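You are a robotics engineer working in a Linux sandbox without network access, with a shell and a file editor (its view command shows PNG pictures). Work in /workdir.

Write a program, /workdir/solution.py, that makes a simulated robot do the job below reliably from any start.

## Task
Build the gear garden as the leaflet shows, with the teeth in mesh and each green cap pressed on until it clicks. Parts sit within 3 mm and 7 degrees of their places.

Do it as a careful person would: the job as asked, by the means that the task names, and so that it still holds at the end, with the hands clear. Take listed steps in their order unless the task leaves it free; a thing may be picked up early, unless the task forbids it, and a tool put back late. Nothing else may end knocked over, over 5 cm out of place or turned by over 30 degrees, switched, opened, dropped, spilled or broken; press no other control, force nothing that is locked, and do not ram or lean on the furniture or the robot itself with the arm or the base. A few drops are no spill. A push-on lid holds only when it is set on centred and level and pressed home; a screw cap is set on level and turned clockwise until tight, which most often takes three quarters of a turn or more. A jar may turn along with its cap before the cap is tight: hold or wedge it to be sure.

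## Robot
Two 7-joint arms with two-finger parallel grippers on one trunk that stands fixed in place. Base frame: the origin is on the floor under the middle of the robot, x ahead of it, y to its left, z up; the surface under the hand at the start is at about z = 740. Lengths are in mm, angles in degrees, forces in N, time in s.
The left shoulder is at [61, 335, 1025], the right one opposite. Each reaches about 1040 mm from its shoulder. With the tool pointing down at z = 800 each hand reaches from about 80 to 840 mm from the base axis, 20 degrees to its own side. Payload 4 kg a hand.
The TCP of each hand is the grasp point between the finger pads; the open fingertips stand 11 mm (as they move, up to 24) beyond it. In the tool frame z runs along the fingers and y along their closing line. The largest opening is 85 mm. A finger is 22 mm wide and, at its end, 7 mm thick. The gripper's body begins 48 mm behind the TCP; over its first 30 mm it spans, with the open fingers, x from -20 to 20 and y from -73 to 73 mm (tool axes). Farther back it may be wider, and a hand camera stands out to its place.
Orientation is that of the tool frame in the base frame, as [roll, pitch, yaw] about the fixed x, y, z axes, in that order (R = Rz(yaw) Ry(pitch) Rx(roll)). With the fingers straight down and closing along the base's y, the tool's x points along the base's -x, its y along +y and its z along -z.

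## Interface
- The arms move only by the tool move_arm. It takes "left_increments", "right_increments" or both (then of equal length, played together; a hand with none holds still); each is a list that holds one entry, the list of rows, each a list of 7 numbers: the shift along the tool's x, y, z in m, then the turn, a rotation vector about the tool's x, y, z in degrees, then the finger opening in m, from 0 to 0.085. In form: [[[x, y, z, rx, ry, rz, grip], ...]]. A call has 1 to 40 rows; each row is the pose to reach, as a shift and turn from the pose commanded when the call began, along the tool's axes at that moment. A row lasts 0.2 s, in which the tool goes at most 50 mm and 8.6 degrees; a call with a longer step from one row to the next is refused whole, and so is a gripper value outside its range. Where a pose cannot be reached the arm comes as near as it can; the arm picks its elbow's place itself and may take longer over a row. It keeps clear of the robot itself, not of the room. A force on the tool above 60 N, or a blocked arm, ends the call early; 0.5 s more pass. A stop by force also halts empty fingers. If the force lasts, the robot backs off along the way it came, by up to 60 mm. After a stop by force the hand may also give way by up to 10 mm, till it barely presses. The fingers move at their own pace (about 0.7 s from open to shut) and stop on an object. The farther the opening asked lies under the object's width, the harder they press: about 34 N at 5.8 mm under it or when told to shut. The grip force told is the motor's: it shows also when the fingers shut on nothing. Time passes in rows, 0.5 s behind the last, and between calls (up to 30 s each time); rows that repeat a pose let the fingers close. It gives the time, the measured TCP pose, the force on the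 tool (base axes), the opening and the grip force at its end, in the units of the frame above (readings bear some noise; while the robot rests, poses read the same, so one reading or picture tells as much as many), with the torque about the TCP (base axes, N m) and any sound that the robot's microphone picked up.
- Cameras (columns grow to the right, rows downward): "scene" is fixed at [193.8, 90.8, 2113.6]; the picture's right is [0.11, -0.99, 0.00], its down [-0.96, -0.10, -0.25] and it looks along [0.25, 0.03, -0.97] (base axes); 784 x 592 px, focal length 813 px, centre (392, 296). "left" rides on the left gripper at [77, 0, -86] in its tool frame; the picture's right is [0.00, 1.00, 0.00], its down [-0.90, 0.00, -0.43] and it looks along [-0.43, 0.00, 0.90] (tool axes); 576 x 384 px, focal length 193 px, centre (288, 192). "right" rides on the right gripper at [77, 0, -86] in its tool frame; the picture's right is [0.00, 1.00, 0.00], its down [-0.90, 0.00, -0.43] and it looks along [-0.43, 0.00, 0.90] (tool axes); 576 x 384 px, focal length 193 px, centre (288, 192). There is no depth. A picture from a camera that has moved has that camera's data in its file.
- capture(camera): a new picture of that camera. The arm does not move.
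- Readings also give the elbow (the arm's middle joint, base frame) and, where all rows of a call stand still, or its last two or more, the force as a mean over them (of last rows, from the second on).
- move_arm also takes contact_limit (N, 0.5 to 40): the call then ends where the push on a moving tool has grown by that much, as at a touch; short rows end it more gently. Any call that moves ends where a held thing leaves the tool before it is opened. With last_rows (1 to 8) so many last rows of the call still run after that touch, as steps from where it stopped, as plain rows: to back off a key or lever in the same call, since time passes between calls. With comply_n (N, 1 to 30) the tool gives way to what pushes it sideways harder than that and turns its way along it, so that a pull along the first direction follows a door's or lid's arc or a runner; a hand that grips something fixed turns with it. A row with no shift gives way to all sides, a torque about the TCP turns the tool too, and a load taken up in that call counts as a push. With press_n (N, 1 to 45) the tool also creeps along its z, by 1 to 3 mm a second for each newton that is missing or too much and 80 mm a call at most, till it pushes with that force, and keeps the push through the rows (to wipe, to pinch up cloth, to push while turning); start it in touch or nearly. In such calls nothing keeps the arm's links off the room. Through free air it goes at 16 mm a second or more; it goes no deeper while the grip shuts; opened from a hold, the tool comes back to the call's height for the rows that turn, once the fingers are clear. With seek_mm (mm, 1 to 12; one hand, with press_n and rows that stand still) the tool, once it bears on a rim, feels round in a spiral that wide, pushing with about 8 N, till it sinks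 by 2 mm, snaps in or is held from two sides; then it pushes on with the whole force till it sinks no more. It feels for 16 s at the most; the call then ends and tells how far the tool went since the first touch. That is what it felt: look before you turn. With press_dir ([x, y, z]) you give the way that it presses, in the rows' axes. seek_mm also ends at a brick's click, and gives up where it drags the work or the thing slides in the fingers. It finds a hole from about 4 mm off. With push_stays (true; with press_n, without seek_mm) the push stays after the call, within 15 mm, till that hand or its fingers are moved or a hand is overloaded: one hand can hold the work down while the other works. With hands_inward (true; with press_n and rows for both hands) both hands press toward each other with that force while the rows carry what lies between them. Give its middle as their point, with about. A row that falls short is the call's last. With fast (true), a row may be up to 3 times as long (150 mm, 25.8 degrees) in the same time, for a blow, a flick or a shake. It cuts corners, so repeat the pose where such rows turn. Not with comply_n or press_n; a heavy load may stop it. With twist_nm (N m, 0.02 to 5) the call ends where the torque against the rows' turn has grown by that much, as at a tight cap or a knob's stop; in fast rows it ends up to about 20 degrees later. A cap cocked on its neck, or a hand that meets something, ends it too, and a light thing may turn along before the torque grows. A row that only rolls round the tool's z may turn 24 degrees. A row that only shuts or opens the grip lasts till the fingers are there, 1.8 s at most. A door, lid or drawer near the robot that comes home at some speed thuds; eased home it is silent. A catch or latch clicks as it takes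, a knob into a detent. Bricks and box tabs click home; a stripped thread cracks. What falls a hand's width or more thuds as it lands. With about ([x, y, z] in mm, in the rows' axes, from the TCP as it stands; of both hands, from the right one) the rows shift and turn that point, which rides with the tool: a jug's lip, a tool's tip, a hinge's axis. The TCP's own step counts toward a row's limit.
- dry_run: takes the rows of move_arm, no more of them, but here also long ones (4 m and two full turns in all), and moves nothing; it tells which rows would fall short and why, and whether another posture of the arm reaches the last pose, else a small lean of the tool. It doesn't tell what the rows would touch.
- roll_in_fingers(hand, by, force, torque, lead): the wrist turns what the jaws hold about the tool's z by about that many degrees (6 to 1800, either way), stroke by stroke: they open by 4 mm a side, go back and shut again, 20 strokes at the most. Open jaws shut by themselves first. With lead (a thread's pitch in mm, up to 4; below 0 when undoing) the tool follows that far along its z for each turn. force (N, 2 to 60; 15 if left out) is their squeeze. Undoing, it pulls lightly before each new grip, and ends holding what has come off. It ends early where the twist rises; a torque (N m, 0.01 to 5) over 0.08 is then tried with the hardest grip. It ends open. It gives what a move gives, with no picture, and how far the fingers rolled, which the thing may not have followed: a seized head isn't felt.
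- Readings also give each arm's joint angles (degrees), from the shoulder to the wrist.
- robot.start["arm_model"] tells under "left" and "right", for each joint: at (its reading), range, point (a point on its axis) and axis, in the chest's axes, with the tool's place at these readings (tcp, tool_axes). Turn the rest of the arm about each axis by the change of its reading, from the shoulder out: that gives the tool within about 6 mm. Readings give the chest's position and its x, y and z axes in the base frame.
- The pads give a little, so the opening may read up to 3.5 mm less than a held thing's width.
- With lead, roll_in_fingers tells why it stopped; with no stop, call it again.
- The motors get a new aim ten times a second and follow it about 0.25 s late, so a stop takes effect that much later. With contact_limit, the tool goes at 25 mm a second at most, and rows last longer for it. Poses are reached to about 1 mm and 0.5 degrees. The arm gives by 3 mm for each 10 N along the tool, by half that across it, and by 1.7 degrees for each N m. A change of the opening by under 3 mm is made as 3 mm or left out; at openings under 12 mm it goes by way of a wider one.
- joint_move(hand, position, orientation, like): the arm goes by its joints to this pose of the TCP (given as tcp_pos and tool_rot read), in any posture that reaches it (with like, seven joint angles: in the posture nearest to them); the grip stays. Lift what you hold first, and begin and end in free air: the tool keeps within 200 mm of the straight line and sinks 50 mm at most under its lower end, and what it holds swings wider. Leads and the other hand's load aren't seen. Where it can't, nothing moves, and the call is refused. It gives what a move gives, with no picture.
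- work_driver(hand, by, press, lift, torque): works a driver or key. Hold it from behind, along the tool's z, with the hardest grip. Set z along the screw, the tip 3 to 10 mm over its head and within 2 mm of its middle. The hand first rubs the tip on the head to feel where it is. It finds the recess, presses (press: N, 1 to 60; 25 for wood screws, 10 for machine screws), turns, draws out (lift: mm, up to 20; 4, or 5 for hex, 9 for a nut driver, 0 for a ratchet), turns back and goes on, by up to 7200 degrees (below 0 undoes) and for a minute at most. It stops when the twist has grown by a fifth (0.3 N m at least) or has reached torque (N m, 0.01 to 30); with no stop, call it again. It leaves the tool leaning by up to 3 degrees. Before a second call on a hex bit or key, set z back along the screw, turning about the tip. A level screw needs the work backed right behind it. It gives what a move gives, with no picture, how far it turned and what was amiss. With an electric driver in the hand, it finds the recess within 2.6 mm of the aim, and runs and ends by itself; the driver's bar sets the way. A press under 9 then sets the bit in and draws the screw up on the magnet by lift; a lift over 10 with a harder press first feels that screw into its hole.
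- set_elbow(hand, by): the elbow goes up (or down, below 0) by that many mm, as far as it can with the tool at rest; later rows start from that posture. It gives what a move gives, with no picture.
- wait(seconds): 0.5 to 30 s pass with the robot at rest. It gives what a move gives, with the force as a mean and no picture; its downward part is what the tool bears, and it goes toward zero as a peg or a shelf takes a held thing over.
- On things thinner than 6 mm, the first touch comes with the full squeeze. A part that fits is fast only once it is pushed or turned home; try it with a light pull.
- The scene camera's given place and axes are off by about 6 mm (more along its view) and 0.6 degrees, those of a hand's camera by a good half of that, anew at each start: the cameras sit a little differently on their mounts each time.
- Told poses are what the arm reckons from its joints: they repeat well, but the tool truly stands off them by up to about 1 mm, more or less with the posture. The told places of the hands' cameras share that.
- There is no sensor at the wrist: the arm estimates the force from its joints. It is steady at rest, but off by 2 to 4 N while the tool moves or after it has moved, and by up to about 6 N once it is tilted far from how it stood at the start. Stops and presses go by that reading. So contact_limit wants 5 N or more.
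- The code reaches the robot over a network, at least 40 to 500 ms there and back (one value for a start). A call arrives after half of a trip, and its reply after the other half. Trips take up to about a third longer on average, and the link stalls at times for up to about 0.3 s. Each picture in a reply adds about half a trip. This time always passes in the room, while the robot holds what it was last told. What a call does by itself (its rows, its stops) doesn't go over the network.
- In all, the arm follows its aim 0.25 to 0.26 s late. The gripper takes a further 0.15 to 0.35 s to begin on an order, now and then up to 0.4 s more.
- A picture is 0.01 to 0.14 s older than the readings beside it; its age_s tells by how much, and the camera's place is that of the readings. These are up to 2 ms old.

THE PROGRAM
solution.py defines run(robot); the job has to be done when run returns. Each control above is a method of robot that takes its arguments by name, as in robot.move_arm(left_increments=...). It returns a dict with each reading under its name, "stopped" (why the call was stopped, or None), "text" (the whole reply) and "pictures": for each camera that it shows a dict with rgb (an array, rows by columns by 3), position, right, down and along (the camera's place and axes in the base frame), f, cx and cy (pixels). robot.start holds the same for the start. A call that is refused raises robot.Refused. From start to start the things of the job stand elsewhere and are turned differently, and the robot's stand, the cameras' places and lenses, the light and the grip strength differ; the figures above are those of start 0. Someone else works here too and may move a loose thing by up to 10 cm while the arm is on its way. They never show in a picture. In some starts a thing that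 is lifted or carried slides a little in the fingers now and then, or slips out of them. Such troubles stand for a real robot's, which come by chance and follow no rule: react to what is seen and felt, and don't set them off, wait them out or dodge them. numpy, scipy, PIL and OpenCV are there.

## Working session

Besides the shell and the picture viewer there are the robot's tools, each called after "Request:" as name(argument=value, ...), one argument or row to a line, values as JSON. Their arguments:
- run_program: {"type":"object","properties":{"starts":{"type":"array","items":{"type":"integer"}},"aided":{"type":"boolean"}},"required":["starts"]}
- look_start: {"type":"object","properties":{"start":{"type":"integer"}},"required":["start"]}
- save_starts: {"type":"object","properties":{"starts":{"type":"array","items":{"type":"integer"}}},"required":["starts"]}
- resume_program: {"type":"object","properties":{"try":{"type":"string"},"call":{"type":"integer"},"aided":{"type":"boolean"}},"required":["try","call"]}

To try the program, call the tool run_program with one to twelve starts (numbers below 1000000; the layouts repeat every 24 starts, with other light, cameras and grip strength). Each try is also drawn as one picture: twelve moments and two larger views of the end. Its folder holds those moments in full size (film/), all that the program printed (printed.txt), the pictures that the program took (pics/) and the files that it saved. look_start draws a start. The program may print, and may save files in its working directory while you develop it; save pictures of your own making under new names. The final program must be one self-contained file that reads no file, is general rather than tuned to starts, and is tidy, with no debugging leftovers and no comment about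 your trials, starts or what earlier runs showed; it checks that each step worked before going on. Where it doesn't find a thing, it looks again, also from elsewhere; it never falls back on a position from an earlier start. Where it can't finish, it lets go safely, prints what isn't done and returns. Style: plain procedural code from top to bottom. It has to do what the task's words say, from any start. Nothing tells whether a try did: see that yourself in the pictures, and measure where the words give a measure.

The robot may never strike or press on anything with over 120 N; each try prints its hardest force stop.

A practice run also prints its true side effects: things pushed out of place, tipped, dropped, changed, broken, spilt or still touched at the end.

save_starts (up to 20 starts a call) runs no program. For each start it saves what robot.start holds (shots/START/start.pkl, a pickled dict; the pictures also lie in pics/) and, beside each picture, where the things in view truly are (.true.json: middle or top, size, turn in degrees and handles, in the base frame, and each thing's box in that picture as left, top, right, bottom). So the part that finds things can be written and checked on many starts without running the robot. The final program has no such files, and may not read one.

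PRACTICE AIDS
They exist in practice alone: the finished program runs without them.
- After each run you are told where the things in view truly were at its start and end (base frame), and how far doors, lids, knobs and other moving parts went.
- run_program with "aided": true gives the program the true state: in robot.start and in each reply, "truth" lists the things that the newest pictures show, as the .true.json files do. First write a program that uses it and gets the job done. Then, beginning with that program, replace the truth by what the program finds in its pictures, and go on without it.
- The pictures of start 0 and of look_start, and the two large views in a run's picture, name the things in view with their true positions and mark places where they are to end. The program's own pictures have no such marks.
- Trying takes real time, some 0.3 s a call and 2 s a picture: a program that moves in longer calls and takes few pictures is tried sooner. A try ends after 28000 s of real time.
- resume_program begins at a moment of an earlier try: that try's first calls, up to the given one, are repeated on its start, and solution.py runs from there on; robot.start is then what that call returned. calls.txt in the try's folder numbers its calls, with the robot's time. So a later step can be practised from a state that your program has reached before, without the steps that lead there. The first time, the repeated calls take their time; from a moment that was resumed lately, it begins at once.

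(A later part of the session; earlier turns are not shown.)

```bash
cd /workdir && cat src/i_look.py
```

```text
# ---------------------------------------------------------------- getting about

def load_points(hand, pose):
    """Points on the hand's load if the hand were in that pose."""
    load = state[hand]["load"]
    position, axes = compose(pose, invert(load["grasp"]))
    return position + surface(load["part"]["kind"])[::11] @ axes.T


def aloft(hand, pose):
    """The pose, lifted if need be so that the hand and its load pass over all the parts."""
    lowest = pose[0][2] + min(np.min(points @ pose[1][2]) for points in hand_points(0.0, 85.0))
    if state[hand]["load"]:
        lowest = min(lowest, load_points(hand, pose)[:, 2].min())
    return raised(pose, max(0.0, state["table"] + TRAVEL_HEIGHT - lowest))


def eased(hand, pose, most_twist):
    """An upright pose near the given one that is easy for the arm."""
    shoulder = state[hand]["shoulder"]
    outward = heading(pose[0] - shoulder)
    position = shoulder + level(outward) * np.clip(np.linalg.norm((pose[0] - shoulder)[:2]), 430, 560)
    side = outward - np.clip(posture(hand, pose)[2], -most_twist, most_twist)
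    return aloft(hand, (position + UP * (pose[0][2] - shoulder[2]), tool_axes(side)))


def ways_between(hand, start, goal):
    """Ways from one pose to another over the parts and clear of the leaflet, the most direct first."""
    start, goal = aloft(hand, start), aloft(hand, goal)
    most = max(1.0, strain(hand, start) + 0.1, strain(hand, goal) + 0.1)
    for stops in ([], [eased(hand, goal, 120)], [eased(hand, start, 120), eased(hand, goal, 120)],
                  [eased(hand, start, 0), eased(hand, goal, 0)]):
        way = [start]
        for stop in stops + [goal]:
            leg = path_between(hand, way[-1], posture(hand, way[-1])[2], stop, 40.0, 7.5)[0]
            way += [aloft(hand, pose) for pose in leg]
        if all(strain(hand, pose) < most and is_clear(pose) for pose in way[1:]):
            yield way


def rise(hand):
    pose = aloft(hand, state[hand]["aim"])
    if pose[0][2] > state[hand]["aim"][0][2] + 1:
        move(hand, raised(state[hand]["aim"], min(15.0, pose[0][2] - state[hand]["aim"][0][2])), pose, step=20.0)


def travel(hand, goal, grip=None):
    """Takes the hand to the pose or, if that is low, to travelling height above it."""
    if state["busy"] != hand:
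        park(state["busy"])
        state["busy"] = hand
    rise(hand)
    for way in ways_between(hand, state[hand]["aim"], goal):
        if len(way) < 6 or can_follow(hand, way):
            return move(hand, *way[1:], grip=grip)
    raise Trouble("the %s hand has no way to its goal" % hand)


def park(hand):
    """Takes an empty hand out of the way and straightens out its arm."""
    rise(hand)
    for way in ways_between(hand, state[hand]["aim"], rest_pose(hand)):
        if can_follow(hand, way):
            move(hand, *way[1:], grip=85.0)
            break
    else:
        move(hand, raised(eased(hand, state[hand]["aim"], 175), 120))
    reset_posture(hand)


# ---------------------------------------------------------------- looking

def view_from(hand, pose):
    travel(hand, pose, grip=None if state[hand]["load"] else 85.0)
    state[hand]["last_view"] = take_view(hand)
    return state[hand]["last_view"]


def survey_pose(hand, place, height=215.0):
    """A pose that has the camera over a place, leaning outwards as far as the reach calls for; or None."""
    outward = heading(place - state[hand]["shoulder"])
    far = place[0] > state["board"][0][0] + 100
    for back in range(0, 160, 20):
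        for lean in range(25 if far else 10, 45, 5):
            pose = aloft(hand, camera_pose([*(place - back * level(outward))[:2], state["table"]], outward, lean, height))
            if strain(hand, pose) < 0.8 and is_clear(pose):
                return pose
    return None


def survey(places):
    """Pictures from over these places, each by the hand on that side."""
    views = []
    for hand in sorted(HANDS, key=lambda hand: hand != state["busy"]):
        for place in places:
            pose = hand_near(place) == hand and survey_pose(hand, place)
            if pose:
                views.append(view_from(hand, pose))
    return views


def table_places(shift=0.0):
    """Places all over the work area, in an order that makes a short tour."""
    rows = (410, 290, 170, 50, -70, -190, -300, -410)
    return [state["board"][0] + [x - shift, y + shift * np.sign(y), 0]
            for i, y in enumerate(rows) for x in (-175, -20, 135)[::1 if i % 2 else -1]]


def viewpoints(hand, target, axes):
    """Poses with these tool axes from which the camera sees a place, each with the way from the place to the camera."""
    ahead, load = level(camera_side(axes)), state[hand]["load"]
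    ring, options = target + circle(12 if load else 30, 0, 12), []
    for x, y in grid_points((-100, -60), (61, 61), 0, 20.0).reshape(-1, 3)[:, :2]:
        pose = aloft(hand, (target + x * ahead + y * np.cross(UP, ahead), axes))
        view = place_camera(dict(state[hand]["last_view"], tool=pose, gap=gap_of(hand) if load else 85.0), state[hand]["mount"])
        if in_sight(view, ring).all() and strain(hand, pose) < 0.97 and is_clear(pose):
            if not load or np.linalg.norm(project(view, load_points(hand, pose))[:, None] - project(view, ring), axis=-1).min() > 6:
                options.append((pose, view["at"] - target))
    return options


def look_poses(hand, target, axes):
    """Two poses with these tool axes that show a place well and from different sides; or None."""
    options = viewpoints(hand, target, axes)
    pairs = [(min(angle_between(a[1], b[1]), 36) - (np.linalg.norm(a[1]) + np.linalg.norm(b[1])) / 5, a[0], b[0])
             for i, a in enumerate(options) for b in options[:i] if angle_between(a[1], b[1]) > 17]
    if not pairs:
        return None
    return sorted(max(pairs, key=lambda pair: pair[0])[1:], key=lambda pose: np.linalg.norm(pose[0] - state[hand]["aim"][0]))


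def looking_axes(hand, target):
    return [tool_axes(heading(target - state[hand]["shoulder"]), lean) for lean in (0, 15, 30, 45)]


def look(hand, target, axes):
    """Two close pictures of a place, if possible with the tool turned as it will be for the work there."""
    for turned in [axes] + looking_axes(hand, target):
        poses = look_poses(hand, target, turned)
        if poses:
            return [view_from(hand, pose) for pose in poses]
    raise Trouble("the %s hand cannot get a look" % hand)


# ---------------------------------------------------------------- keeping track of the parts

def is_known(part):
    return any(part is other for other in state["parts"])


def forget(part):
    state["lost_at"].append(middle_of(part))
    state["parts"] = [other for other in state["parts"] if other is not part]


def missing(kind, spare=0):
    return max(0, BUILDING_ORDER.count(kind) + spare - sum(part["kind"] == kind for part in state["parts"]))


def is_in_a_gear(place):
    return any(np.linalg.norm(place - middle_of(part)) < MODULE * TEETH[kind] / 2 + 3 for kind in TEETH for part in loose(kind))


def add_parts(kind, places, views, count):
    """Adds up to that many parts that are seen near these places, the clearest first; gives where one showed but faintly."""
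    ground, heights = height_map(with_parts=False), height_map()
    taken, faint = [middle_of(part) for part in state["parts"] if part["kind"] == kind], []
    count += len(taken)
    for support, pose in sorted((part_near(kind, place, views, ground, heights, taken) for place in places),
                                key=lambda fit: -fit[0]):
        if support < 0.7 * ENOUGH[kind] or len(taken) == count:
            break
        centre = centre_of(kind, pose)
        if not is_in_a_gear(centre) and all(np.linalg.norm(centre - other) > 12 for other in taken + faint):
            (taken if support > ENOUGH[kind] else faint).append(centre)
            if support > ENOUGH[kind]:
                state["parts"].append(dict(kind=kind, pose=pose, hole=None, support=support, clicked=False))
    return [(kind, place) for place in faint[:3]]


def find_parts(views, doubted=None):
    """Adds the missing parts that these pictures show to the known ones, and gives the faint hints of further ones.

    Of a doubted kind it looks for one more than is missing."""
    eyes, hints = np.array([view["at"][:2] for view in views]), []
    low, high = eyes.min(0) - 140, eyes.max(0) + 140
    for kind in (*GEAR_ON_HOLE, "daisy", "cap", "axle"):
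        spare = int(kind == doubted)
        if missing(kind, spare):
            ground = height_map(with_parts=False)
            places = [place for place in seeds(views, kind, low, high)
                      if ground[map_cells(place)] < state["table"] + 50 and not is_in_a_gear(place)]
            hints += add_parts(kind, places[:6 + 5 * missing(kind, spare)], views, missing(kind, spare))
        if missing(kind, spare):
            huddled = [middle_of(part) + 22 * level(angle) for part in loose(kind) for angle in (45, 135, 225, 315)]
            hints += add_parts(kind, [place for place in huddled if np.all((low < place[:2]) & (place[:2] < high))], views,
                               missing(kind, spare))
    return hints


def refit(part, views):
    """Brings a part's pose up to date; tells whether the pictures bear it out."""
    kind = part["kind"]
    heights = height_map(without=[part] + seated("axle") * (kind != "axle"))
    pose, support = refine(kind, part["pose"], views, heights)
    support = credit(kind, pose, support, views, heights)
    if support < 0.85 * ENOUGH[kind]:
        return False
    part.update(pose=pose, support=support)
    return True


def is_on_seat(part, hole):
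    off = middle_of(part) - centre_of(part["kind"], compose(state["board"], seat_pose(part["kind"], hole)))
    return np.linalg.norm(off[:2]) < 3.0 and -6 < off[2] < 2.8 and tilt_of(part["pose"]) < 7


def note_seated():
    """Counts the loose parts that are seen on an open seat as seated, and drops those that must be mistakes."""
    for part in [part for part in state["parts"] if part["hole"] is None]:
        part["hole"] = next((hole for hole in seat_goal(part["kind"])["holes"] if is_on_seat(part, hole)), None)
        if part["hole"] is not None and part["kind"] in PROFILE:
            part["pose"] = compose(state["board"], seat_pose(part["kind"], part["hole"]))
    state["parts"] = [part for part in state["parts"] if part["hole"] is not None or seat_goal(part["kind"])["holes"]]


def review(part, views):
    """Checks a part and the loose ones round it against new pictures, and finds those that have moved a little."""
    for other in [part] + loose_neighbours(part, 100):
        ring = middle_of(other) + circle(15, 0, 16)
        if (other is part or all(in_sight(view, ring).all() for view in views)) and not refit(other, views):
            forget(other)
    find_parts(views, part["kind"] if part["kind"] in PROFILE and failures_at(middle_of(part)) else None)
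    note_seated()


def hand_near(place):
    return "left" if place[1] > state["board"][0][1] - 130 else "right"


def close_views(place):
    """Close pictures of a place by whichever hand can get them; none if neither can."""
    for hand in sorted(HANDS, key=lambda hand: hand != hand_near(place)):
        if any(look_poses(hand, place, axes) for axes in looking_axes(hand, place)):
            return look(hand, place, tool_axes(0))
    return []


def look_again(part):
    views = close_views(middle_of(part)) if is_known(part) else []
    if views:
        review(part, views)


def search(views, doubted=None):
    """Finds the missing parts in pictures from high up, and looks from close by at whatever showed poorly."""
    count = len(state["parts"])
    hints = find_parts(views, doubted)
    for part in [part for part in state["parts"][count:] if part["support"] < ENOUGH[part["kind"]] + 0.1]:
        look_again(part)
    for kind, place in hints:
        if missing(kind, kind == doubted):
            add_parts(kind, [place], close_views(place), 1)


def search_for_another(kind):
    """Looks all over the table for one more of a kind, in case one of those known is a mistake."""
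    search(survey(table_places(25)), kind)


def still_seated(part, views):
    pose = part["pose"]
    if refit(part, views) and is_on_seat(part, part["hole"]):
        return True
    part["pose"] = pose
    return False


def inspect_board():
    """Looks at each stack from the top down, till a part is seen on its seat; those that are not count as lost."""
    for hole, place in enumerate(hole_places(state["board"])):
        stack = [part for part in state["parts"] if part["hole"] == hole]
        for part in sorted(stack, key=lambda part: -SEAT_LEVEL[part["kind"]]):
            if any(still_seated(part, look("left", place + 25 * UP, tool_axes(side))) for side in (0, 70, -70)):
                break
            forget(part)


def take_stock():
    """Looks for whatever is missing: round the places where it was lost, then all over the table."""
    near = [[place + [x, y, 0] for x, y in ((0, 0), (70, -70), (-70, -70), (-70, 70), (70, 70))] for place in state["lost_at"][-3:]]
    for places in near + [table_places(shift) for shift in (0, 50)]:
        views = survey(places) if any(map(missing, BUILDING_ORDER)) else []
        if views:
            search(views)
    state["lost_at"] = []
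    note_seated()


def locate_board():
    for y in (120, 330, -60, 480):
        board = find_board(view_from("left", camera_pose([620, y, state["table"]], 0, 15, 400)), state["board"][0][2])
        if board:
            return board
    raise Trouble("the board was not found")


def calibration_views(hand, board):
    """Pictures of the board's holes from many sides."""
    target = hole_places(board)[slice(1, 5) if hand == "left" else slice(4, 6)].mean(0)
    outward, views = heading(target - state[hand]["shoulder"]), []
    for side, lean, height in CALIBRATION_POSES:
        poses = [camera_pose(target - back * level(outward), outward + side, lean, height, height * np.tan(np.radians(18 - lean)))
                 for back in range(0, 200, 10)]
        poses = [pose for pose in poses if posture(hand, aloft(hand, pose))[0] < 700]
        views += [view_from(hand, pose) for pose in poses[:1]]
    return views


def get_bearings():
    """Finds the board, sets both hand cameras right by its holes, and finds everything else."""
    state.update(table=TABLE_HEIGHT, board=(np.array([0, 0, TABLE_HEIGHT + MAT_HEIGHT + BOARD_HEIGHT]), np.eye(3)))
    for hand in HANDS:
        reset_posture(hand)
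    board, views = locate_board(), []
    views.append(state["left"]["last_view"])
    for hand in HANDS:
        for _ in range(2):
            if calibrate(hand, calibration_views(hand, board), board):
                break
        else:
            raise Trouble("the %s camera could not be set right by the board" % hand)
        board = state["left"]["board"]
        state.update(board=board, table=board[0][2] - MAT_HEIGHT - BOARD_HEIGHT)
        views += survey([place for place in table_places() if hand_near(place) == hand])
    place_camera(views[0], state["left"]["mount"])
    find_blocks(views)
    ground = height_map(with_parts=False)
    state["tall"] = widened(ground * (ground > state["table"] + TRAVEL_HEIGHT), 20)
    search(views[1:])
    take_stock()
```

```bash
cd /workdir && cat src/g_find.py
```

```text
# ---------------------------------------------------------------- finding things

def tint_of(colours):
    logs = np.log(np.asarray(colours, np.float32) + 8)
    return logs[..., :2] - logs[..., 1:]


def painted(view, kind):
    """Which pixels are nearer to this paint than to any other; the daisy and the mat differ in brightness only."""
    if "paints" not in view:
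        tint = tint_of(cv2.GaussianBlur(smooth(view), (0, 0), 0.8))
        names = [name for name in PAINT if name != "daisy"]
        view["paints"] = names, np.argmin([np.square(tint - tint_of(PAINT[name])).sum(-1) for name in names], 0).astype(np.uint8)
    names, nearest = view["paints"]
    if kind not in ("daisy", "mat"):
        return nearest == names.index(kind)
    bright = smooth(view).min(-1)
    if kind == "mat":
        return (nearest == names.index("mat")) & (bright < 150)
    darkest = cv2.erode(cv2.blur(bright, (9, 9)), np.ones((51, 51)))
    return (nearest == names.index("mat")) & (bright > np.minimum(2.2 * darkest + 20, 160))


def share_seen_as(views, kind, points):
    """For each point, the share of the nearby views that show this paint there; -1 where none shows the point."""
    votes, count = np.zeros(points.shape[:-1]), np.zeros(points.shape[:-1])
    for view in views:
        near = np.linalg.norm((points - view["at"])[..., :2], axis=-1) < view["at"][2] - state["table"] + 10
        weight = in_sight(view, points[near])
        votes[near] += weight * sample(painted(view, kind).astype(np.float32), project(view, points[near]))
        count[near] += weight
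    return np.where(count > 0, votes / np.maximum(count, 1), -1)


def patches(mask, points, closing, opening):
    """The corners of a rectangle round each patch of the mask that is wider than the opening (in cells)."""
    mask = cv2.morphologyEx(mask.astype(np.uint8), cv2.MORPH_CLOSE, np.ones((closing, closing)))
    labels, count = ndimage.label(cv2.morphologyEx(mask, cv2.MORPH_OPEN, np.ones((opening, opening))))
    cells = sorted((points[labels == label][:, :2].astype(np.float32) for label in range(1, count + 1)), key=len)
    return [cv2.boxPoints(cv2.minAreaRect(patch)).astype(float) for patch in cells[::-1]]


def find_blocks(views):
    """Finds the big things that the hands have to keep off: the mat, the board, the rack and the leaflet."""
    table, board = state["table"], state["board"]
    corners = np.array([[1, 1, 0], [1, -1, 0], [-1, -1, 0], [-1, 1, 0]]) * [*BOARD_SIZE, 0] / 2
    blocks = [((board[0] + corners @ board[1].T)[:, :2], board[0][2])]
    points = grid_points(board[0][:2] - [350, 600], board[0][:2] + [420, 600], table + MAT_HEIGHT, 2.0)
    beside_board = np.any(np.abs((points - board[0]) @ board[1])[..., :2] > np.array(BOARD_SIZE) / 2 + 6, -1)
    dark = share_seen_as(views, "mat", points)
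    mats = patches(ndimage.binary_fill_holes(dark > 0.5) | ~beside_board, points, 27, 41)[:1]
    blocks += [(corners, table + MAT_HEIGHT) for corners in mats]
    on_mat = np.zeros(points.shape[:2], np.uint8)
    for corners in mats:
        cv2.fillConvexPoly(on_mat, np.rint((corners - points[0, 0, :2])[:, ::-1] / 2).astype(np.int32), 1)
    wood = share_seen_as(views, "axle", points + RACK_HEIGHT * UP)
    racks = patches((wood > 0.9) & beside_board & (cv2.erode(on_mat, np.ones((5, 5))) > 0), points, 1, 7)
    blocks += [(corners, table + MAT_HEIGHT + RACK_HEIGHT) for corners in racks
               if np.linalg.norm(corners - np.roll(corners, 1, 0), axis=1).min() > 50]
    paper = (share_seen_as(views, "daisy", points) > 0.55) & (points[..., 0] > board[0][0] + BOARD_SIZE[0] / 2 + 20)
    for corners in patches(paper & (share_seen_as(views, "axle", points) < 0.5), points, 3, 3):
        if np.linalg.norm(corners - np.roll(corners, 1, 0), axis=1).max() > 200:
            behind = cv2.convexHull(np.concatenate([corners, corners + [200, 0]]).astype(np.float32))
            blocks.append((behind[:, 0].astype(float), table + LEAFLET_HEIGHT))
    for side in (-1, 1):
        unseen = np.array([[-600, 0], [600, 0], [600, 600], [-600, 600]]) + [0, WORK_AREA_HALF_WIDTH]
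        blocks.append((board[0][:2] + unseen * [1, side], table + 60))
    state["blocks"] = blocks


def slopes_of(view, kind):
    """The direction of the sharp edge at each pixel, as long as the edge is clear (up to one)."""
    if ("slopes", kind) not in view:
        image = paint_image(view, kind)
        image = cv2.GaussianBlur(image, (0, 0), 0.7) - (kind in PROFILE) * cv2.GaussianBlur(image, (0, 0), 3.5)
        slopes = np.stack([cv2.Sobel(image, -1, 1, 0), cv2.Sobel(image, -1, 0, 1)], -1) / 8
        if kind in PROFILE:
            strongest = np.square(slopes).sum(-1).argmax(-1)
            slopes = 1.6 * np.take_along_axis(slopes, strongest[..., None, None], 2)[:, :, 0]
        slopes /= smooth(view).max(-1, keepdims=True) + 30
        view["slopes", kind] = slopes / (np.linalg.norm(slopes, axis=-1, keepdims=True) + 0.025)
    return view["slopes", kind]


def hint_image(view, kind):
    """How much each pixel's surroundings look like a part of this kind: its paint or, for wood, its corners."""
    grain = (view["at"][2] - state["table"]) / view["f"]
    size = 4.2 if kind in PROFILE else 11.0
    hint = cv2.GaussianBlur(painted(view, kind).astype(np.float32), (0, 0), size / grain)
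    if kind in ("axle", "daisy"):
        x, y = np.moveaxis(slopes_of(view, kind), -1, 0) * (hint > 0.25)
        xx, xy, yy = (cv2.GaussianBlur(v, (0, 0), 1.6 * size / grain) for v in (x * x, x * y, y * y))
        hint = 4.5 * ((xx + yy) / 2 - np.hypot((xx - yy) / 2, xy))
    return hint


def seeds(views, kind, low, high):
    """Places where the pictures agree on a hint of such a part, the likeliest first."""
    points = grid_points(low, high, 0, 3.0) + UP * (state["table"] + np.array([10.0, 22.0, 38.0]))[:, None, None, None]
    total, count = np.zeros(points.shape[:-1]), np.zeros(points.shape[:-1])
    for view in views:
        near = np.linalg.norm((points - view["at"])[..., :2], axis=-1) < view["at"][2] - state["table"]
        weight = in_sight(view, points[near]) / np.linalg.norm(points[near] - view["at"], axis=-1) ** 2
        total[near] += weight * np.log(sample(hint_image(view, kind), project(view, points[near])) + 0.03)
        count[near] += weight
    hint = np.where(count > 0, np.exp(total / np.maximum(count, 1e-12)), 0).max(0)
    peaks = (hint > 0.3) & (hint == ndimage.maximum_filter(hint, 7))
    return points[1][peaks][np.argsort(-hint[peaks])]


@cache
def resting_ways(kind):
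    """Axes that a loose part may have, each with the height of its middle over the point that it rests on."""
    if kind in PROFILE:
        tilts, step = ((65, 82, 100, 117), 8) if kind == "axle" else ((90,), 15)
        ways = [np.eye(3)] + [turn([180, 0, 0])] * (kind == "cap")
        ways += [turn(UP * yaw) @ turn([0, tilt, 0]) for tilt in tilts for yaw in range(0, 360, step)]
    else:
        leans = [np.zeros(3)] + [tilt * level(yaw) for tilt in (15, 30) for yaw in range(0, 360, 45)]
        ways = [turn(lean) @ turn(UP * 360 * phase / 5 / TEETH[kind]) for lean in leans for phase in range(5)]
    return [(axes, -np.min((surface(kind) - UP * HEIGHT[kind] / 2) @ axes[2])) for axes in ways]


def likely_poses(kind, place, views, ground, taken):
    """Tries all ways of resting at all spots near the place, and gives the best few poses."""
    spots = grid_points(place[:2] - 18, place[:2] + 18.1, 0, 1.6 if kind in PROFILE else 2.0).reshape(-1, 3)
    levels = np.unique(ground[map_cells(grid_points(place[:2] - 36, place[:2] + 37, 0, 4.0))])
    trials, centres_at = [], {}
    for axes, rest in resting_ways(kind):
        lifts = [0.0] if axes[2, 2] < 0.99 or kind == "cap" else [0.0, -PEG_LENGTH] if kind == "axle" else [0.0, 6.0, 12.0]
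        heights = tuple(round(z + rest + lift) for z in levels for lift in lifts if -1 < z + lift - state["table"] < 60)
        if heights not in centres_at:
            centres = (spots + UP * np.array(heights)[:, None, None]).reshape(-1, 3)
            for view in views if kind in PROFILE else ():
                paint = cv2.dilate(painted(view, kind).astype(np.uint8), np.ones((3, 3) if kind == "axle" else (11, 11)))
                centres = centres[(sample(paint, project(view, centres)) > 0) | ~in_sight(view, centres)] if len(centres) else centres
            for other in taken:
                centres = centres[np.linalg.norm(centres - other, axis=1) > 11]
            centres_at[heights] = centres, [np.rint(project(view, centres)).astype(np.int32) for view in views]
        centres, centre_pixels = centres_at[heights]
        if len(centres) == 0:
            continue
        middle = centres.mean(0)
        total, count = np.zeros(len(centres)), 0
        for view, shifts in zip(views, centre_pixels):
            points, across = (values[::2] for values in outline(kind, pose_about(kind, middle, axes), view["at"]))
            shown = in_sight(view, points)
            pixels = project(view, points[shown])
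            normals = unit(project(view, points[shown] + across[shown]) - pixels) @ [-1, 1j]
            slopes = slopes_of(view, kind).view(np.complex64)
            stride = [1, slopes.shape[1]]
            cells = (shifts @ stride)[:, None] + np.rint(pixels - project(view, middle)).astype(int) @ stride
            match = (slopes.take(cells, mode="clip") * normals.astype(np.complex64)).real
            total += np.square(match if kind in PROFILE else np.maximum(match, 0)).sum(1)
            count += len(pixels)
        trials.append((total.max() / (count + 10), pose_about(kind, centres[total.argmax()], axes)))
    chosen = []
    for _, pose in sorted(trials, key=lambda trial: -trial[0]):
        if len(chosen) < 6 and all(angle_between(pose[1][:, 2], other[1][:, 2]) > 20 or
                                   np.linalg.norm(pose[0] - other[0]) > 8 for other in chosen):
            chosen.append(pose)
    return chosen


def best_views(views, place, count=4):
    """The nearest views of a place, if possible all from one hand."""
    ring = place + circle(20, 0, 16)
    ranked = sorted(((np.linalg.norm(view["at"] - place) * (3 - 2 * in_sight(view, ring).mean()), i)
                     for i, view in enumerate(views) if in_sight(view, ring).mean() > 0.5))
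    ranked = sorted((far + 70 * (views[i]["hand"] != views[ranked[0][1]]["hand"]), i) for far, i in ranked)
    return [views[i] for _, i in ranked[:count]]


def knob_forward(pose, views):
    """The red gear's pose, turned by whole teeth so that the knob stands on its x axis."""
    turns = [pose[1] @ turn(UP * 360 * i / TEETH["red"]) for i in range(TEETH["red"])]
    knobs = np.array([pose[0] + np.array([[KNOB_AT, 0, z] for z in np.arange(GEAR_BODY + 4, KNOB_TOP, 3.0)]) @ axes.T
                      for axes in turns])
    votes = sum((sample(painted(view, "axle").astype(np.float32), project(view, knobs)) - 0.5) * in_sight(view, knobs)
                for view in views)
    return pose[0], turns[votes.sum(1).argmax()]


def paint_share(kind, pose, views, heights):
    """How much of what should be the part's paint has that colour in the pictures."""
    points = np.array([[0.0, 0.0, z] for z in np.arange(4.0, HEIGHT[kind] - 2, 3.0)])
    if kind not in PROFILE:
        points = rim_corners(kind)[:-1:3] * [0.62, 0.62, 1]
    points = pose[0] + points @ pose[1].T
    votes = [sample(painted(view, kind).astype(np.float32), project(view, points))[
        in_sight(view, points) & in_the_open(points, view["at"], heights)] for view in views]
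    votes = np.concatenate(votes)
    return float(votes.mean()) if len(votes) else 0.0


def step_support(pose, views, heights):
    """How well the pictures show the edges across an axle, which a mere wooden ledge does not have."""
    found = filter(None, (edge_offsets(view, "axle", pose, 1.25, heights) for view in views))
    matches = [match for _, across, offset, clearness, grain in found
               for match in (clearness * np.exp(-(offset / grain / 0.9) ** 2))[abs(across @ pose[1][:, 2]) > 0.5]]
    return sum(matches) / max(len(matches), 8)


def credit(kind, pose, support, views, heights):
    """The support of a fit, lowered if the paint is wrong or if the steps of a lying axle do not show."""
    if kind == "axle" and tilt_of(pose) > 30:
        support = min(support, 1.3 * step_support(pose, views, heights))
    return support * min(1.0, 0.4 + paint_share(kind, pose, views, heights))


def socket_votes(pose, views):
    """Above zero if the pictures show a cap's dark socket in the end that is taken for its foot, below zero if not."""
    votes = []
    for view, (level_of_end, sign) in product(views, ((0.0, 1), (HEIGHT["cap"], -1))):
        middle, ring = (pose[0] + circle(radius, level_of_end, 1.5) @ pose[1].T for radius in (1.2, 6.5))
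        if sign * unit(middle[0] - view["at"]) @ pose[1][:, 2] > 0.4 and in_sight(view, ring).all():
            inner, outer = (sample(smooth(view), project(view, points))[:, 1] for points in (middle, ring))
            votes.append(sign if inner.min() < 0.62 * np.percentile(outer, 30) else -sign)
    return sum(votes) / max(len(votes), 1)


def settle(kind, pose, views, heights):
    """Fits a pose freely, then stands it exactly on end or lays it level if that is how it seems to rest."""
    pose, support = fit_pose(kind, pose, views, heights)
    for tilt in (0, 90, 180) if kind == "cap" else (0,):
        if abs(tilt_of(pose) - tilt) < dict(axle=5, cap=20).get(kind, 3):
            axis = turn(UP * heading(pose[1][:, 2])) @ turn([0, tilt, 0]) @ UP
            axes = turn(swing(pose[1][:, 2], axis)) @ pose[1]
            pose, support = fit_pose(kind, pose_about(kind, centre_of(kind, pose), axes), views, heights,
                                     (1.5, 1.25), (3, 3, 3, 1e-3, 1e-3, 10))
    return pose, support


def refine(kind, pose, views, heights):
    """The best fit near a pose, with the red gear's knob and a cap's socket the right way round."""
    slides = (0, -4, 4) if kind == "axle" and tilt_of(pose) > 30 else (0,)
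    pose, support = max((settle(kind, (pose[0] + slide * pose[1][:, 2], pose[1]), views, heights) for slide in slides),
                        key=lambda fit: fit[1])
    if kind == "cap":
        flipped = settle(kind, pose_about(kind, centre_of(kind, pose), pose[1] @ turn([180, 0, 0])), views, heights)
        return max((pose, support), flipped, key=lambda fit: fit[1] + 0.2 * socket_votes(fit[0], views))
    return knob_forward(pose, views) if kind == "red" else pose, support


def part_near(kind, place, views, ground, heights, taken):
    """The best fit of such a part near a place, with its support."""
    views = best_views(views, place)
    fits = [refine(kind, pose, views, heights) for pose in likely_poses(kind, place, views[:3], ground, taken)] if views else []
    best = (0.0, None)
    for pose, support in fits:
        points = pose[0] + surface(kind)[::7] @ pose[1].T
        sunk = np.mean(points[:, 2] < heights[map_cells(points)] - 4)
        if sunk < 0.3 and all(np.linalg.norm(centre_of(kind, pose) - other) > 9 for other in taken):
            shown = max(in_sight(view, points).mean() for view in views)
            support = credit(kind, pose, support, views, heights) * min(1.0, shown / 0.9)
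            best = max(best, (support, pose), key=lambda fit: fit[0])
    return best
```

```bash
cd /workdir && cat src/c_camera.py src/d_board.py src/e_shapes.py src/f_fit.py
```

```text
# ---------------------------------------------------------------- cameras

def place_camera(view, mount):
    position, axes = view["tool"]
    view["at"] = position + axes @ (CAMERA_AT + mount[:3])
    view["axes"] = axes @ CAMERA_AXES @ turn(mount[3:])
    return view


def make_view(hand, picture, tool, gap):
    view = dict(hand=hand, rgb=np.asarray(picture["rgb"], np.uint8), f=float(picture["f"]), tool=tool, gap=gap,
                centre=np.array([picture["cx"] - 0.5, picture["cy"] - 0.5]))
    return place_camera(view, state[hand]["mount"])


def take_view(hand):
    picture = state["robot"].capture(camera=hand)["pictures"][hand]
    return make_view(hand, picture, measured(hand), gap_of(hand))


def project(view, points):
    q = (points - view["at"]) @ view["axes"]
    return q[..., :2] / np.maximum(q[..., 2:], 1.0) * view["f"] + view["centre"]


def on_plane(view, pixels, z):
    """Where the rays through these pixels meet the level z."""
    flat = (np.asarray(pixels, float) - view["centre"]) / view["f"]
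    rays = np.concatenate([flat, np.ones(flat.shape[:-1] + (1,))], -1) @ view["axes"].T
    return view["at"] + rays * ((z - view["at"][2]) / np.minimum(rays[..., 2:], -1e-3))


def sample(image, pixels):
    """The image at any array of pixel positions."""
    flat = np.asarray(pixels, np.float32).reshape(-1, 2)
    count = len(flat)
    flat = np.concatenate([flat, np.zeros((512 - count % 512, 2), np.float32)]).reshape(-1, 512, 2)
    values = cv2.remap(image, flat, None, cv2.INTER_LINEAR, borderMode=cv2.BORDER_REPLICATE)
    return values.reshape((-1,) + image.shape[2:])[:count].reshape(pixels.shape[:-1] + image.shape[2:])


def in_sight(view, points):
    """Which points are inside the picture and not hidden by the hand's own fingers."""
    pixels = project(view, points)
    inside = np.all((pixels > 3) & (pixels < np.array(view["rgb"].shape[1::-1]) - 4), -1)
    position, axes = view["tool"]
    eye = (view["at"] - position) @ axes
    ray = (points - view["at"]) @ axes
    tip, half = tip_depth(view["gap"]), view["gap"] / 2
    with np.errstate(divide="ignore", invalid="ignore"):
        share = (14 - eye[0]) / ray[..., 0]
        between = abs(eye[1] + share * ray[..., 1]) < min(half - 0.6, 12)
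        hidden = (share > 0) & (share < 1) & (eye[2] + share * ray[..., 2] < np.where(between, -42, tip - 37))
        for side in (-1, 1):
            near = (np.array([-12, side * (half - 0.6), tip - 40]) - eye) / ray
            far = (np.array([12.5, side * (half + 9), tip + 1.2]) - eye) / ray
            enter = np.minimum(near, far).max(-1)
            hidden |= (enter < np.maximum(near, far).min(-1)) & (enter > 0) & (enter < 1)
    return inside & ~hidden & ((points - view["at"]) @ view["axes"][:, 2] > 20)


def smooth(view):
    if "smooth" not in view:
        view["smooth"] = cv2.GaussianBlur(view["rgb"].astype(np.float32), (0, 0), 0.6)
    return view["smooth"]


def grid_points(low, high, z, pitch):
    x, y = np.meshgrid(np.arange(low[0], high[0], pitch), np.arange(low[1], high[1], pitch), indexing="ij")
    return np.stack([x, y, np.full(x.shape, float(z))], -1)


def camera_pose(target, side, lean, height, ahead=0.0):
    """The tool pose that has the camera that high over a target, which lies `ahead` towards the fingers."""
    axes = tool_axes(side, lean)
    return np.asarray(target, float) + height * UP + ahead * level(side) - axes @ CAMERA_AT, axes


# ---------------------------------------------------------------- board and calibration

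def board_outlines(view, z):
    """Poses that the board may have, judged by the strip of grass along its long side."""
    points = grid_points((250, -450), (950, 750), z, 2.0)
    r, g, b = np.moveaxis(sample(smooth(view), project(view, points)) + 1, -1, 0)
    for greenness in (1.2, 1.1, 1.35):
        grass = in_sight(view, points) & (g > greenness * np.maximum(r, b))
        labels, count = ndimage.label(cv2.morphologyEx(grass.astype(np.uint8), cv2.MORPH_OPEN, np.ones((5, 5))))
        for label in range(1, count + 1):
            middle, size, angle = cv2.minAreaRect(points[labels == label][:, :2].astype(np.float32))
            if abs(max(size) - GRASS_LENGTH) < 20 and min(size) < 50:
                for extra in (0, 180):
                    axes = turn(UP * (angle + extra + (0 if size[0] < size[1] else 90)))
                    yield np.array([*middle, z]) + (BOARD_SIZE[0] / 2 - 4 - min(size) / 2) * axes[:, 0], axes


def board_from_holes(numbers, places):
    """The level pose of the board that puts these holes at these places."""
    model, places = HOLES[numbers], np.asarray(places)
    a, b = model - model.mean(0), places[:, :2] - places[:, :2].mean(0)
    axes = turn(UP * heading([np.sum(a * b), np.sum(a[:, 0] * b[:, 1] - a[:, 1] * b[:, 0])]))
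    return places.mean(0) - axes @ [*model.mean(0), 0], axes


def find_board(view, z):
    for board in board_outlines(view, z):
        found = holes_in(view, board, 12)
        if len(found) >= 4:
            return board_from_holes(list(found), on_plane(view, list(found.values()), z))
    return None


def holes_in(view, board, search):
    pixels = [find_hole(view, place, -board[1][:, 0], search) for place in hole_places(board)]
    return {number: pixel for number, pixel in enumerate(pixels) if pixel is not None}


def hole_places(board):
    return board[0] + np.c_[HOLES, np.zeros(len(HOLES))] @ board[1].T


def find_hole(view, place, stem, search):
    """The pixel of a hole's middle near the given place, or None. Its stem leaves it along `stem`."""
    blue = smooth(view)[..., 2].copy()
    grain = np.linalg.norm(place - view["at"]) / view["f"]
    spokes = np.array([level(a) for a in heading(stem) + np.linspace(45, 315, 25)])
    radii = np.arange(1.0, HOLE_RADIUS + 1.5 + 2.2 * grain, 0.1)
    shifts = grid_points((-search, -search), (search + 0.1, search + 0.1), 0, 1.0).reshape(-1, 1, 3)
    inner = sample(blue, project(view, place + shifts + 2 * spokes[::2])).max(1)
    outer = sample(blue, project(view, place + shifts + radii[-5] * spokes[::2])).min(1)
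    middle = place + shifts[np.argmax((outer - inner) / (outer + 20)), 0]
    basis = np.c_[spokes[:, :2], np.ones(len(spokes))]
    for _ in range(3):
        profile = sample(blue, project(view, middle + spokes[:, None] * radii[:, None]))
        dark, light = profile[:, :5].mean(1), profile[:, -8:].mean(1)
        if np.min(light - dark) < 15:
            return None
        radius = radii[0] + 0.1 * np.clip((light[:, None] - profile) / (light - dark)[:, None], -0.2, 1.2).sum(1)
        circle = np.linalg.lstsq(basis, radius, rcond=None)[0]
        middle = middle + [circle[0], circle[1], 0]
    is_round = np.std(radius - basis @ circle) < 0.1 + 0.2 * grain and abs(circle[2] - HOLE_RADIUS) < 0.4 + 0.5 * grain
    return project(view, middle) if is_round and in_sight(view, middle + 8 * spokes).all() else None


def pad_edges(views, mount):
    """Points on the open fingers' outline, where the pictures show them and the direction across each edge."""
    edges = np.concatenate([PAD_EDGES, PAD_EDGES * [1, -1, 1]])
    along = np.repeat(edges[:, 1] - edges[:, 0], 6, 0)
    points = np.repeat(edges[:, 0], 6, 0) + along * np.tile(np.linspace(0, 1, 6), 6)[:, None]
    camera = place_camera(dict(views[0], tool=(np.zeros(3), np.eye(3))), mount)
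    backdrop = np.percentile([view["rgb"].mean(-1) for view in views], 75, axis=0).astype(np.float32)
    pixels = project(camera, points)
    across = unit(project(camera, points + unit(along)) - pixels)[:, ::-1] * [-1, 1]
    steps = np.arange(-4, 4.01, 0.1)
    profile = sample(cv2.GaussianBlur(backdrop, (0, 0), 0.6), pixels[:, None] + across[:, None] * steps[:, None])
    slope = np.abs(ndimage.gaussian_filter1d(profile, 4, order=1, axis=1))
    return camera, points, pixels + across * steps[slope.argmax(1)][:, None], across


def calibrate(hand, views, board):
    """Finds how the hand's camera sits on its mount, and the board as this arm sees it."""
    mount = np.zeros(6)
    for search, with_pads in ((12, False), (4, False), (3, True)):
        sights = [(view, holes_in(place_camera(view, mount), board, search)) for view in views]
        sights = [(view, list(found), np.array(list(found.values()))) for view, found in sights if found]
        if len(sights) < 5:
            return None
        camera, points, pixels, across = pad_edges(views, mount)

        def misfit(x):
            holes = hole_places((x[6:9], turn(UP * x[9])))
            errors = [(project(place_camera(view, x[:6]), holes[numbers]) - seen).ravel()
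                      for view, numbers, seen in sights]
            pads = np.sum((project(place_camera(camera, x[:6]), points) - pixels) * across, 1)
            return np.concatenate(errors + [with_pads * 1.5 * pads, x[:6] / [30, 30, 30, 4, 4, 4]])

        fit = least_squares(misfit, np.r_[mount, board[0], heading(board[1][:, 0])], loss="cauchy", f_scale=0.6)
        mount, board = fit.x[:6], (fit.x[6:9], turn(UP * fit.x[9]))
    if np.median(np.abs(fit.fun)) > 0.6:
        return None
    state[hand].update(mount=mount, board=board)
    for view in views:
        place_camera(view, mount)
    return board


# ---------------------------------------------------------------- shapes

def circle(radius, z, pitch):
    angles = np.linspace(0, 2 * np.pi, max(6, int(2 * np.pi * radius / pitch)), endpoint=False)
    return np.c_[radius * np.cos(angles), radius * np.sin(angles), np.full(len(angles), float(z))]


def spread(corners, pitch):
    """Evenly spaced points along a line through the corners, with the line's direction at each."""
    steps = np.diff(corners, axis=0)
    run = np.r_[0, np.cumsum(np.linalg.norm(steps, axis=1))]
    count = max(1, round(run[-1] / pitch))
    at = (np.arange(count) + 0.5) * run[-1] / count
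    index = np.searchsorted(run, at) - 1
    return corners[index] + unit(steps)[index] * (at - run[index])[:, None], unit(steps)[index]


@cache
def rim_corners(kind):
    """The closed, anticlockwise outline of a gear's or the daisy's top face."""
    count = TEETH[kind]
    if kind == "daisy":
        angles = np.radians(np.linspace(-74, 74, 9))
        tooth = np.c_[PETAL_AT + PETAL_RADIUS * np.cos(angles), PETAL_RADIUS * np.sin(angles), np.full(9, HEIGHT[kind])]
    else:
        radius, half = MODULE * count / 2 + TOOTH_FLANK[:, 0], TOOTH_FLANK[:, 1]
        flank = np.c_[np.sqrt(radius ** 2 - half ** 2), half, np.full(len(half), GEAR_BODY)]
        root = (radius[0] + 0.3) * level(180 / count) + GEAR_BODY * UP
        tooth = np.concatenate([flank * [1, -1, 1], flank[::-1], [root]])
    corners = np.concatenate([tooth @ turn(UP * 360 * i / count).T for i in range(count)])
    return np.concatenate([corners, corners[:1]])


@cache
def flat_edges(kind):
    """Points along the painted faces' edges, with the direction of each edge; the paint lies to its left."""
    bore = circle(BORE_RADIUS, HEIGHT[kind], 2.0)
    points, along = spread(rim_corners(kind), 2.4)
    return np.concatenate([points, bore]), np.concatenate([along, unit(np.cross(bore, UP))])


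@cache
def turned_edges(kind):
    """The places where a turned part can show an outline: along its sides and round its rims."""
    profile = PROFILE[kind]
    steps = np.diff(profile, axis=0)
    normals = unit(steps[:, ::-1] * [1, -1])
    sides, rims = [], []
    for i in range(len(steps)):
        if steps[i, 1] > 1.2:
            sides += [(*point, *normals[i]) for point in spread(profile[i:i + 2], 2.0)[0]]
        if i and steps[i - 1, 0] * steps[i, 1] > steps[i - 1, 1] * steps[i, 0]:
            for point in circle(*profile[i], 1.6):
                outward = unit(point * [1, 1, 0])
                rims.append([point, np.cross(UP, outward)] + [outward * n[0] + UP * n[1] for n in normals[i - 1:i + 1]])
    return np.array(sides), np.array(rims)


def inside_part(kind, points):
    radius, z = np.hypot(points[..., 0], points[..., 1]), points[..., 2]
    if kind in PROFILE:
        profile = PROFILE[kind]
        return radius < np.interp(z, profile[:, 1] + 1e-4 * np.arange(len(profile)), profile[:, 0]) - 0.05
    inside = (radius < HUB_RADIUS + 0.8) & (z > GEAR_BODY) & (z < HEIGHT[kind])
    if kind == "red":
        inside |= (np.hypot(points[..., 0] - KNOB_AT, points[..., 1]) < KNOB_RADIUS + 0.8) & (z < KNOB_TOP)
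    return inside


def outline(kind, pose, eye):
    """Points on a part's outline as seen from the eye, with the outward direction across the outline."""
    eye = (eye - pose[0]) @ pose[1]
    if kind in PROFILE:
        sides, rims = turned_edges(kind)
        facing = np.sum(rims[:, 2:] * (eye - rims[:, :1]), -1)
        rims = rims[facing[:, 0] * facing[:, 1] < 0]
        across = unit(np.cross(rims[:, 1], eye - rims[:, 0]))
        across *= np.sign(np.sum(across * (rims[:, 2] + rims[:, 3]), 1))[:, None]
        cosine = (sides[:, 0] + sides[:, 3] / sides[:, 2] * (sides[:, 1] - eye[2])) / (np.hypot(*eye[:2]) + 1e-6)
        sides, angle = np.tile(sides[abs(cosine) < 1], (2, 1)), np.arccos(cosine[abs(cosine) < 1])
        angle = np.arctan2(eye[1], eye[0]) + np.r_[angle, -angle]
        outward = np.c_[np.cos(angle), np.sin(angle), 0 * angle]
        points = np.concatenate([rims[:, 0], outward * sides[:, :1] + UP * sides[:, 1:2]])
        across = np.concatenate([across, outward * sides[:, 2:3] + UP * sides[:, 3:]])
        reach = np.arange(-45.0, 46.0, 2.0) * (kind == "axle")
    else:
        points, along = flat_edges(kind)
        across = unit(np.cross(along, eye - points))
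        reach = np.arange(1.0, 38.0, 3.0)
    rays = (points + 0.6 * across)[:, None] + unit(eye - points)[:, None] * reach[:, None]
    shown = ~inside_part(kind, rays).any(1)
    return pose[0] + points[shown] @ pose[1].T, across[shown] @ pose[1].T


@cache
def surface(kind):
    """Points all over a part."""
    if kind in PROFILE:
        return np.concatenate([circle(r, z, 0.9) for r, z in spread(PROFILE[kind], 0.9)[0]])
    rim = spread(rim_corners(kind), 0.9)[0]
    points = [rim * [share, share, 1] for share in np.arange(1.0, 0.3, -0.03)] + [rim * [1, 1, 0], rim * [1, 1, 0.5]]
    points += [circle(r, HEIGHT[kind], 0.9) for r in np.arange(HUB_RADIUS, BORE_RADIUS, -0.8)]
    points += [circle(HUB_RADIUS, z, 0.9) for z in np.arange(GEAR_BODY, HEIGHT[kind], 2.0)]
    if kind == "red":
        points += [circle(r, z, 0.9) + [KNOB_AT, 0, 0] for r in (1, 2.2, 3.4, KNOB_RADIUS)
                   for z in np.arange(KNOB_TOP, GEAR_BODY, -2.0)]
    return np.concatenate(points)


def centre_of(kind, pose):
    return pose[0] + pose[1][:, 2] * HEIGHT[kind] / 2


def middle_of(part):
    return centre_of(part["kind"], part["pose"])


def points_on(part, every=1):
    return part["pose"][0] + surface(part["kind"])[::every] @ part["pose"][1].T


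def pose_about(kind, centre, axes):
    return centre - axes[:, 2] * HEIGHT[kind] / 2, axes


def tilt_of(pose):
    return angle_between(pose[1][:, 2], UP)


# ---------------------------------------------------------------- what stands on the table

def map_cells(points):
    cells = np.rint(points[..., :2] - MAP_CORNER).astype(int)
    return np.clip(cells[..., 0], 0, MAP_SIZE[0] - 1), np.clip(cells[..., 1], 0, MAP_SIZE[1] - 1)


def height_map(without=(), with_parts=True):
    """The height of everything that is known, at a pitch of 1 mm."""
    heights = np.full(MAP_SIZE, state["table"], np.float32)
    for corners, top in sorted(state["blocks"], key=lambda block: block[1]):
        cv2.fillConvexPoly(heights, np.rint(corners[:, 1::-1] - MAP_CORNER[::-1]).astype(np.int32), float(top))
    for part in state["parts"] if with_parts else ():
        if not any(part is other for other in without):
            points = points_on(part)
            np.maximum.at(heights, map_cells(points), points[:, 2].astype(np.float32))
    return heights


def in_the_open(points, eye, heights):
    """Which points have nothing that is known between them and the eye."""
    rays = points[:, None] + unit(eye - points)[:, None] * np.arange(1.5, 80.0, 2.5)[:, None]
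    return np.all(rays[..., 2] > heights[map_cells(rays)] - 1.5, 1)


# ---------------------------------------------------------------- fitting a shape to pictures

def paint_image(view, kind):
    """The picture as an image in which this kind of part stands out; for turned parts it keeps three channels."""
    if kind not in view:
        paint = np.array(PAINT[kind], float)
        tint = unit(paint - paint.mean())
        if kind in PROFILE:
            weights = (np.eye(3) + (2.5 if kind == "cap" else 1.0) * np.outer(tint, tint)) / 1.5
        else:
            weights = np.array([0.5, 0, 0.5]) if kind == "daisy" else 1.5 * tint
        view[kind] = smooth(view) @ weights.astype(np.float32)
    return view[kind]


def edge_offsets(view, kind, pose, search, heights):
    """For each visible outline point: where it is, the way across, how far off the picture's edge lies, how clear."""
    points, across = outline(kind, pose, view["at"])
    grain = np.linalg.norm(pose[0] - view["at"]) / view["f"]
    shown = in_sight(view, points + 1.2 * grain * across)
    if heights is not None:
        shown &= in_the_open(points + 0.8 * across, view["at"], heights)
    points, across = points[shown], across[shown]
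    if len(points) < 8:
        return None
    steps = np.arange(-search - 1.0, search + 1.01, 0.25)
    along = np.cross(across, unit(view["at"] - points))
    lines = points[:, None] + across[:, None] * (grain * steps)[:, None]
    image = paint_image(view, kind)
    left, right = (sample(image, project(view, lines + side * grain * along[:, None])) for side in (-0.6, 0.6))
    profile = (left + right) / 2
    slope, skew = profile[:, :-6] - profile[:, 6:], 1.25 * (left - right)[:, 3:-3]
    if kind in PROFILE:
        slope, skew = np.linalg.norm(slope, axis=-1), np.linalg.norm(skew, axis=-1)
    light = sample(smooth(view), project(view, points)).max(-1, keepdims=True) + 30
    contrast = np.maximum(slope - 1.2 * abs(skew), 0) / light
    clearness = contrast / (contrast + 0.04)
    is_peak = (slope[:, 1:-1] >= slope[:, :-2]) & (slope[:, 1:-1] > slope[:, 2:])
    merit = is_peak * (clearness * contrast ** 0.25)[:, 1:-1] * np.exp(-(steps[4:-4] / search) ** 2)
    rows, best = np.arange(len(points)), merit.argmax(1) + 1
    before, at, after = (slope[rows, best + i] for i in (-1, 0, 1))
    offset = steps[best + 3] + 0.125 * np.clip((after - before) / np.maximum(2 * at - before - after, 1e-6), -1, 1)
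    return points, across, offset * grain, clearness[rows, best] * (merit.max(1) > 0), grain


def fit_pose(kind, pose, views, heights, searches=(3.0, 2.0, 1.5, 1.25), leeway=(8, 8, 8, 15, 15, 15), frame=None):
    """Moves a part's outline onto the edges in the pictures. Gives the pose and how well the pictures bear it out.

    The leeway tells how far it may shift along and turn about the frame's axes."""
    frame = np.eye(3) if frame is None else frame
    stiffness = np.diag(1 / np.square(leeway))
    moved, support = np.zeros(6), 0.0
    for search in searches:
        found = [edge_offsets(view, kind, pose, search, heights) for view in views]
        found = [edges for edges in found if edges is not None]
        if not found:
            return pose, 0.0
        points, across, offset, clearness = (np.concatenate([edges[i] for edges in found]) for i in range(4))
        grain = np.concatenate([np.full(len(edges[0]), edges[4]) for edges in found])
        centre = centre_of(kind, pose)
        slopes = np.c_[across @ frame, np.radians(np.cross(points - centre, across) @ frame)]
        step = np.zeros(6)
        for width in (0.7, 0.45, 0.3):
            error = (offset - slopes @ step) / grain
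            weight = clearness / (1 + (error / (width * search)) ** 2) ** 2 / grain ** 2
            step = np.linalg.solve(slopes.T * weight @ slopes + stiffness, slopes.T * weight @ offset - stiffness @ moved)
        moved += step
        pose = pose_about(kind, centre + frame @ step[:3], turn(frame @ step[3:]) @ pose[1])
        support = float(np.mean(clearness * np.exp(-((offset - slopes @ step) / grain / 0.9) ** 2)))
    return pose, support
```

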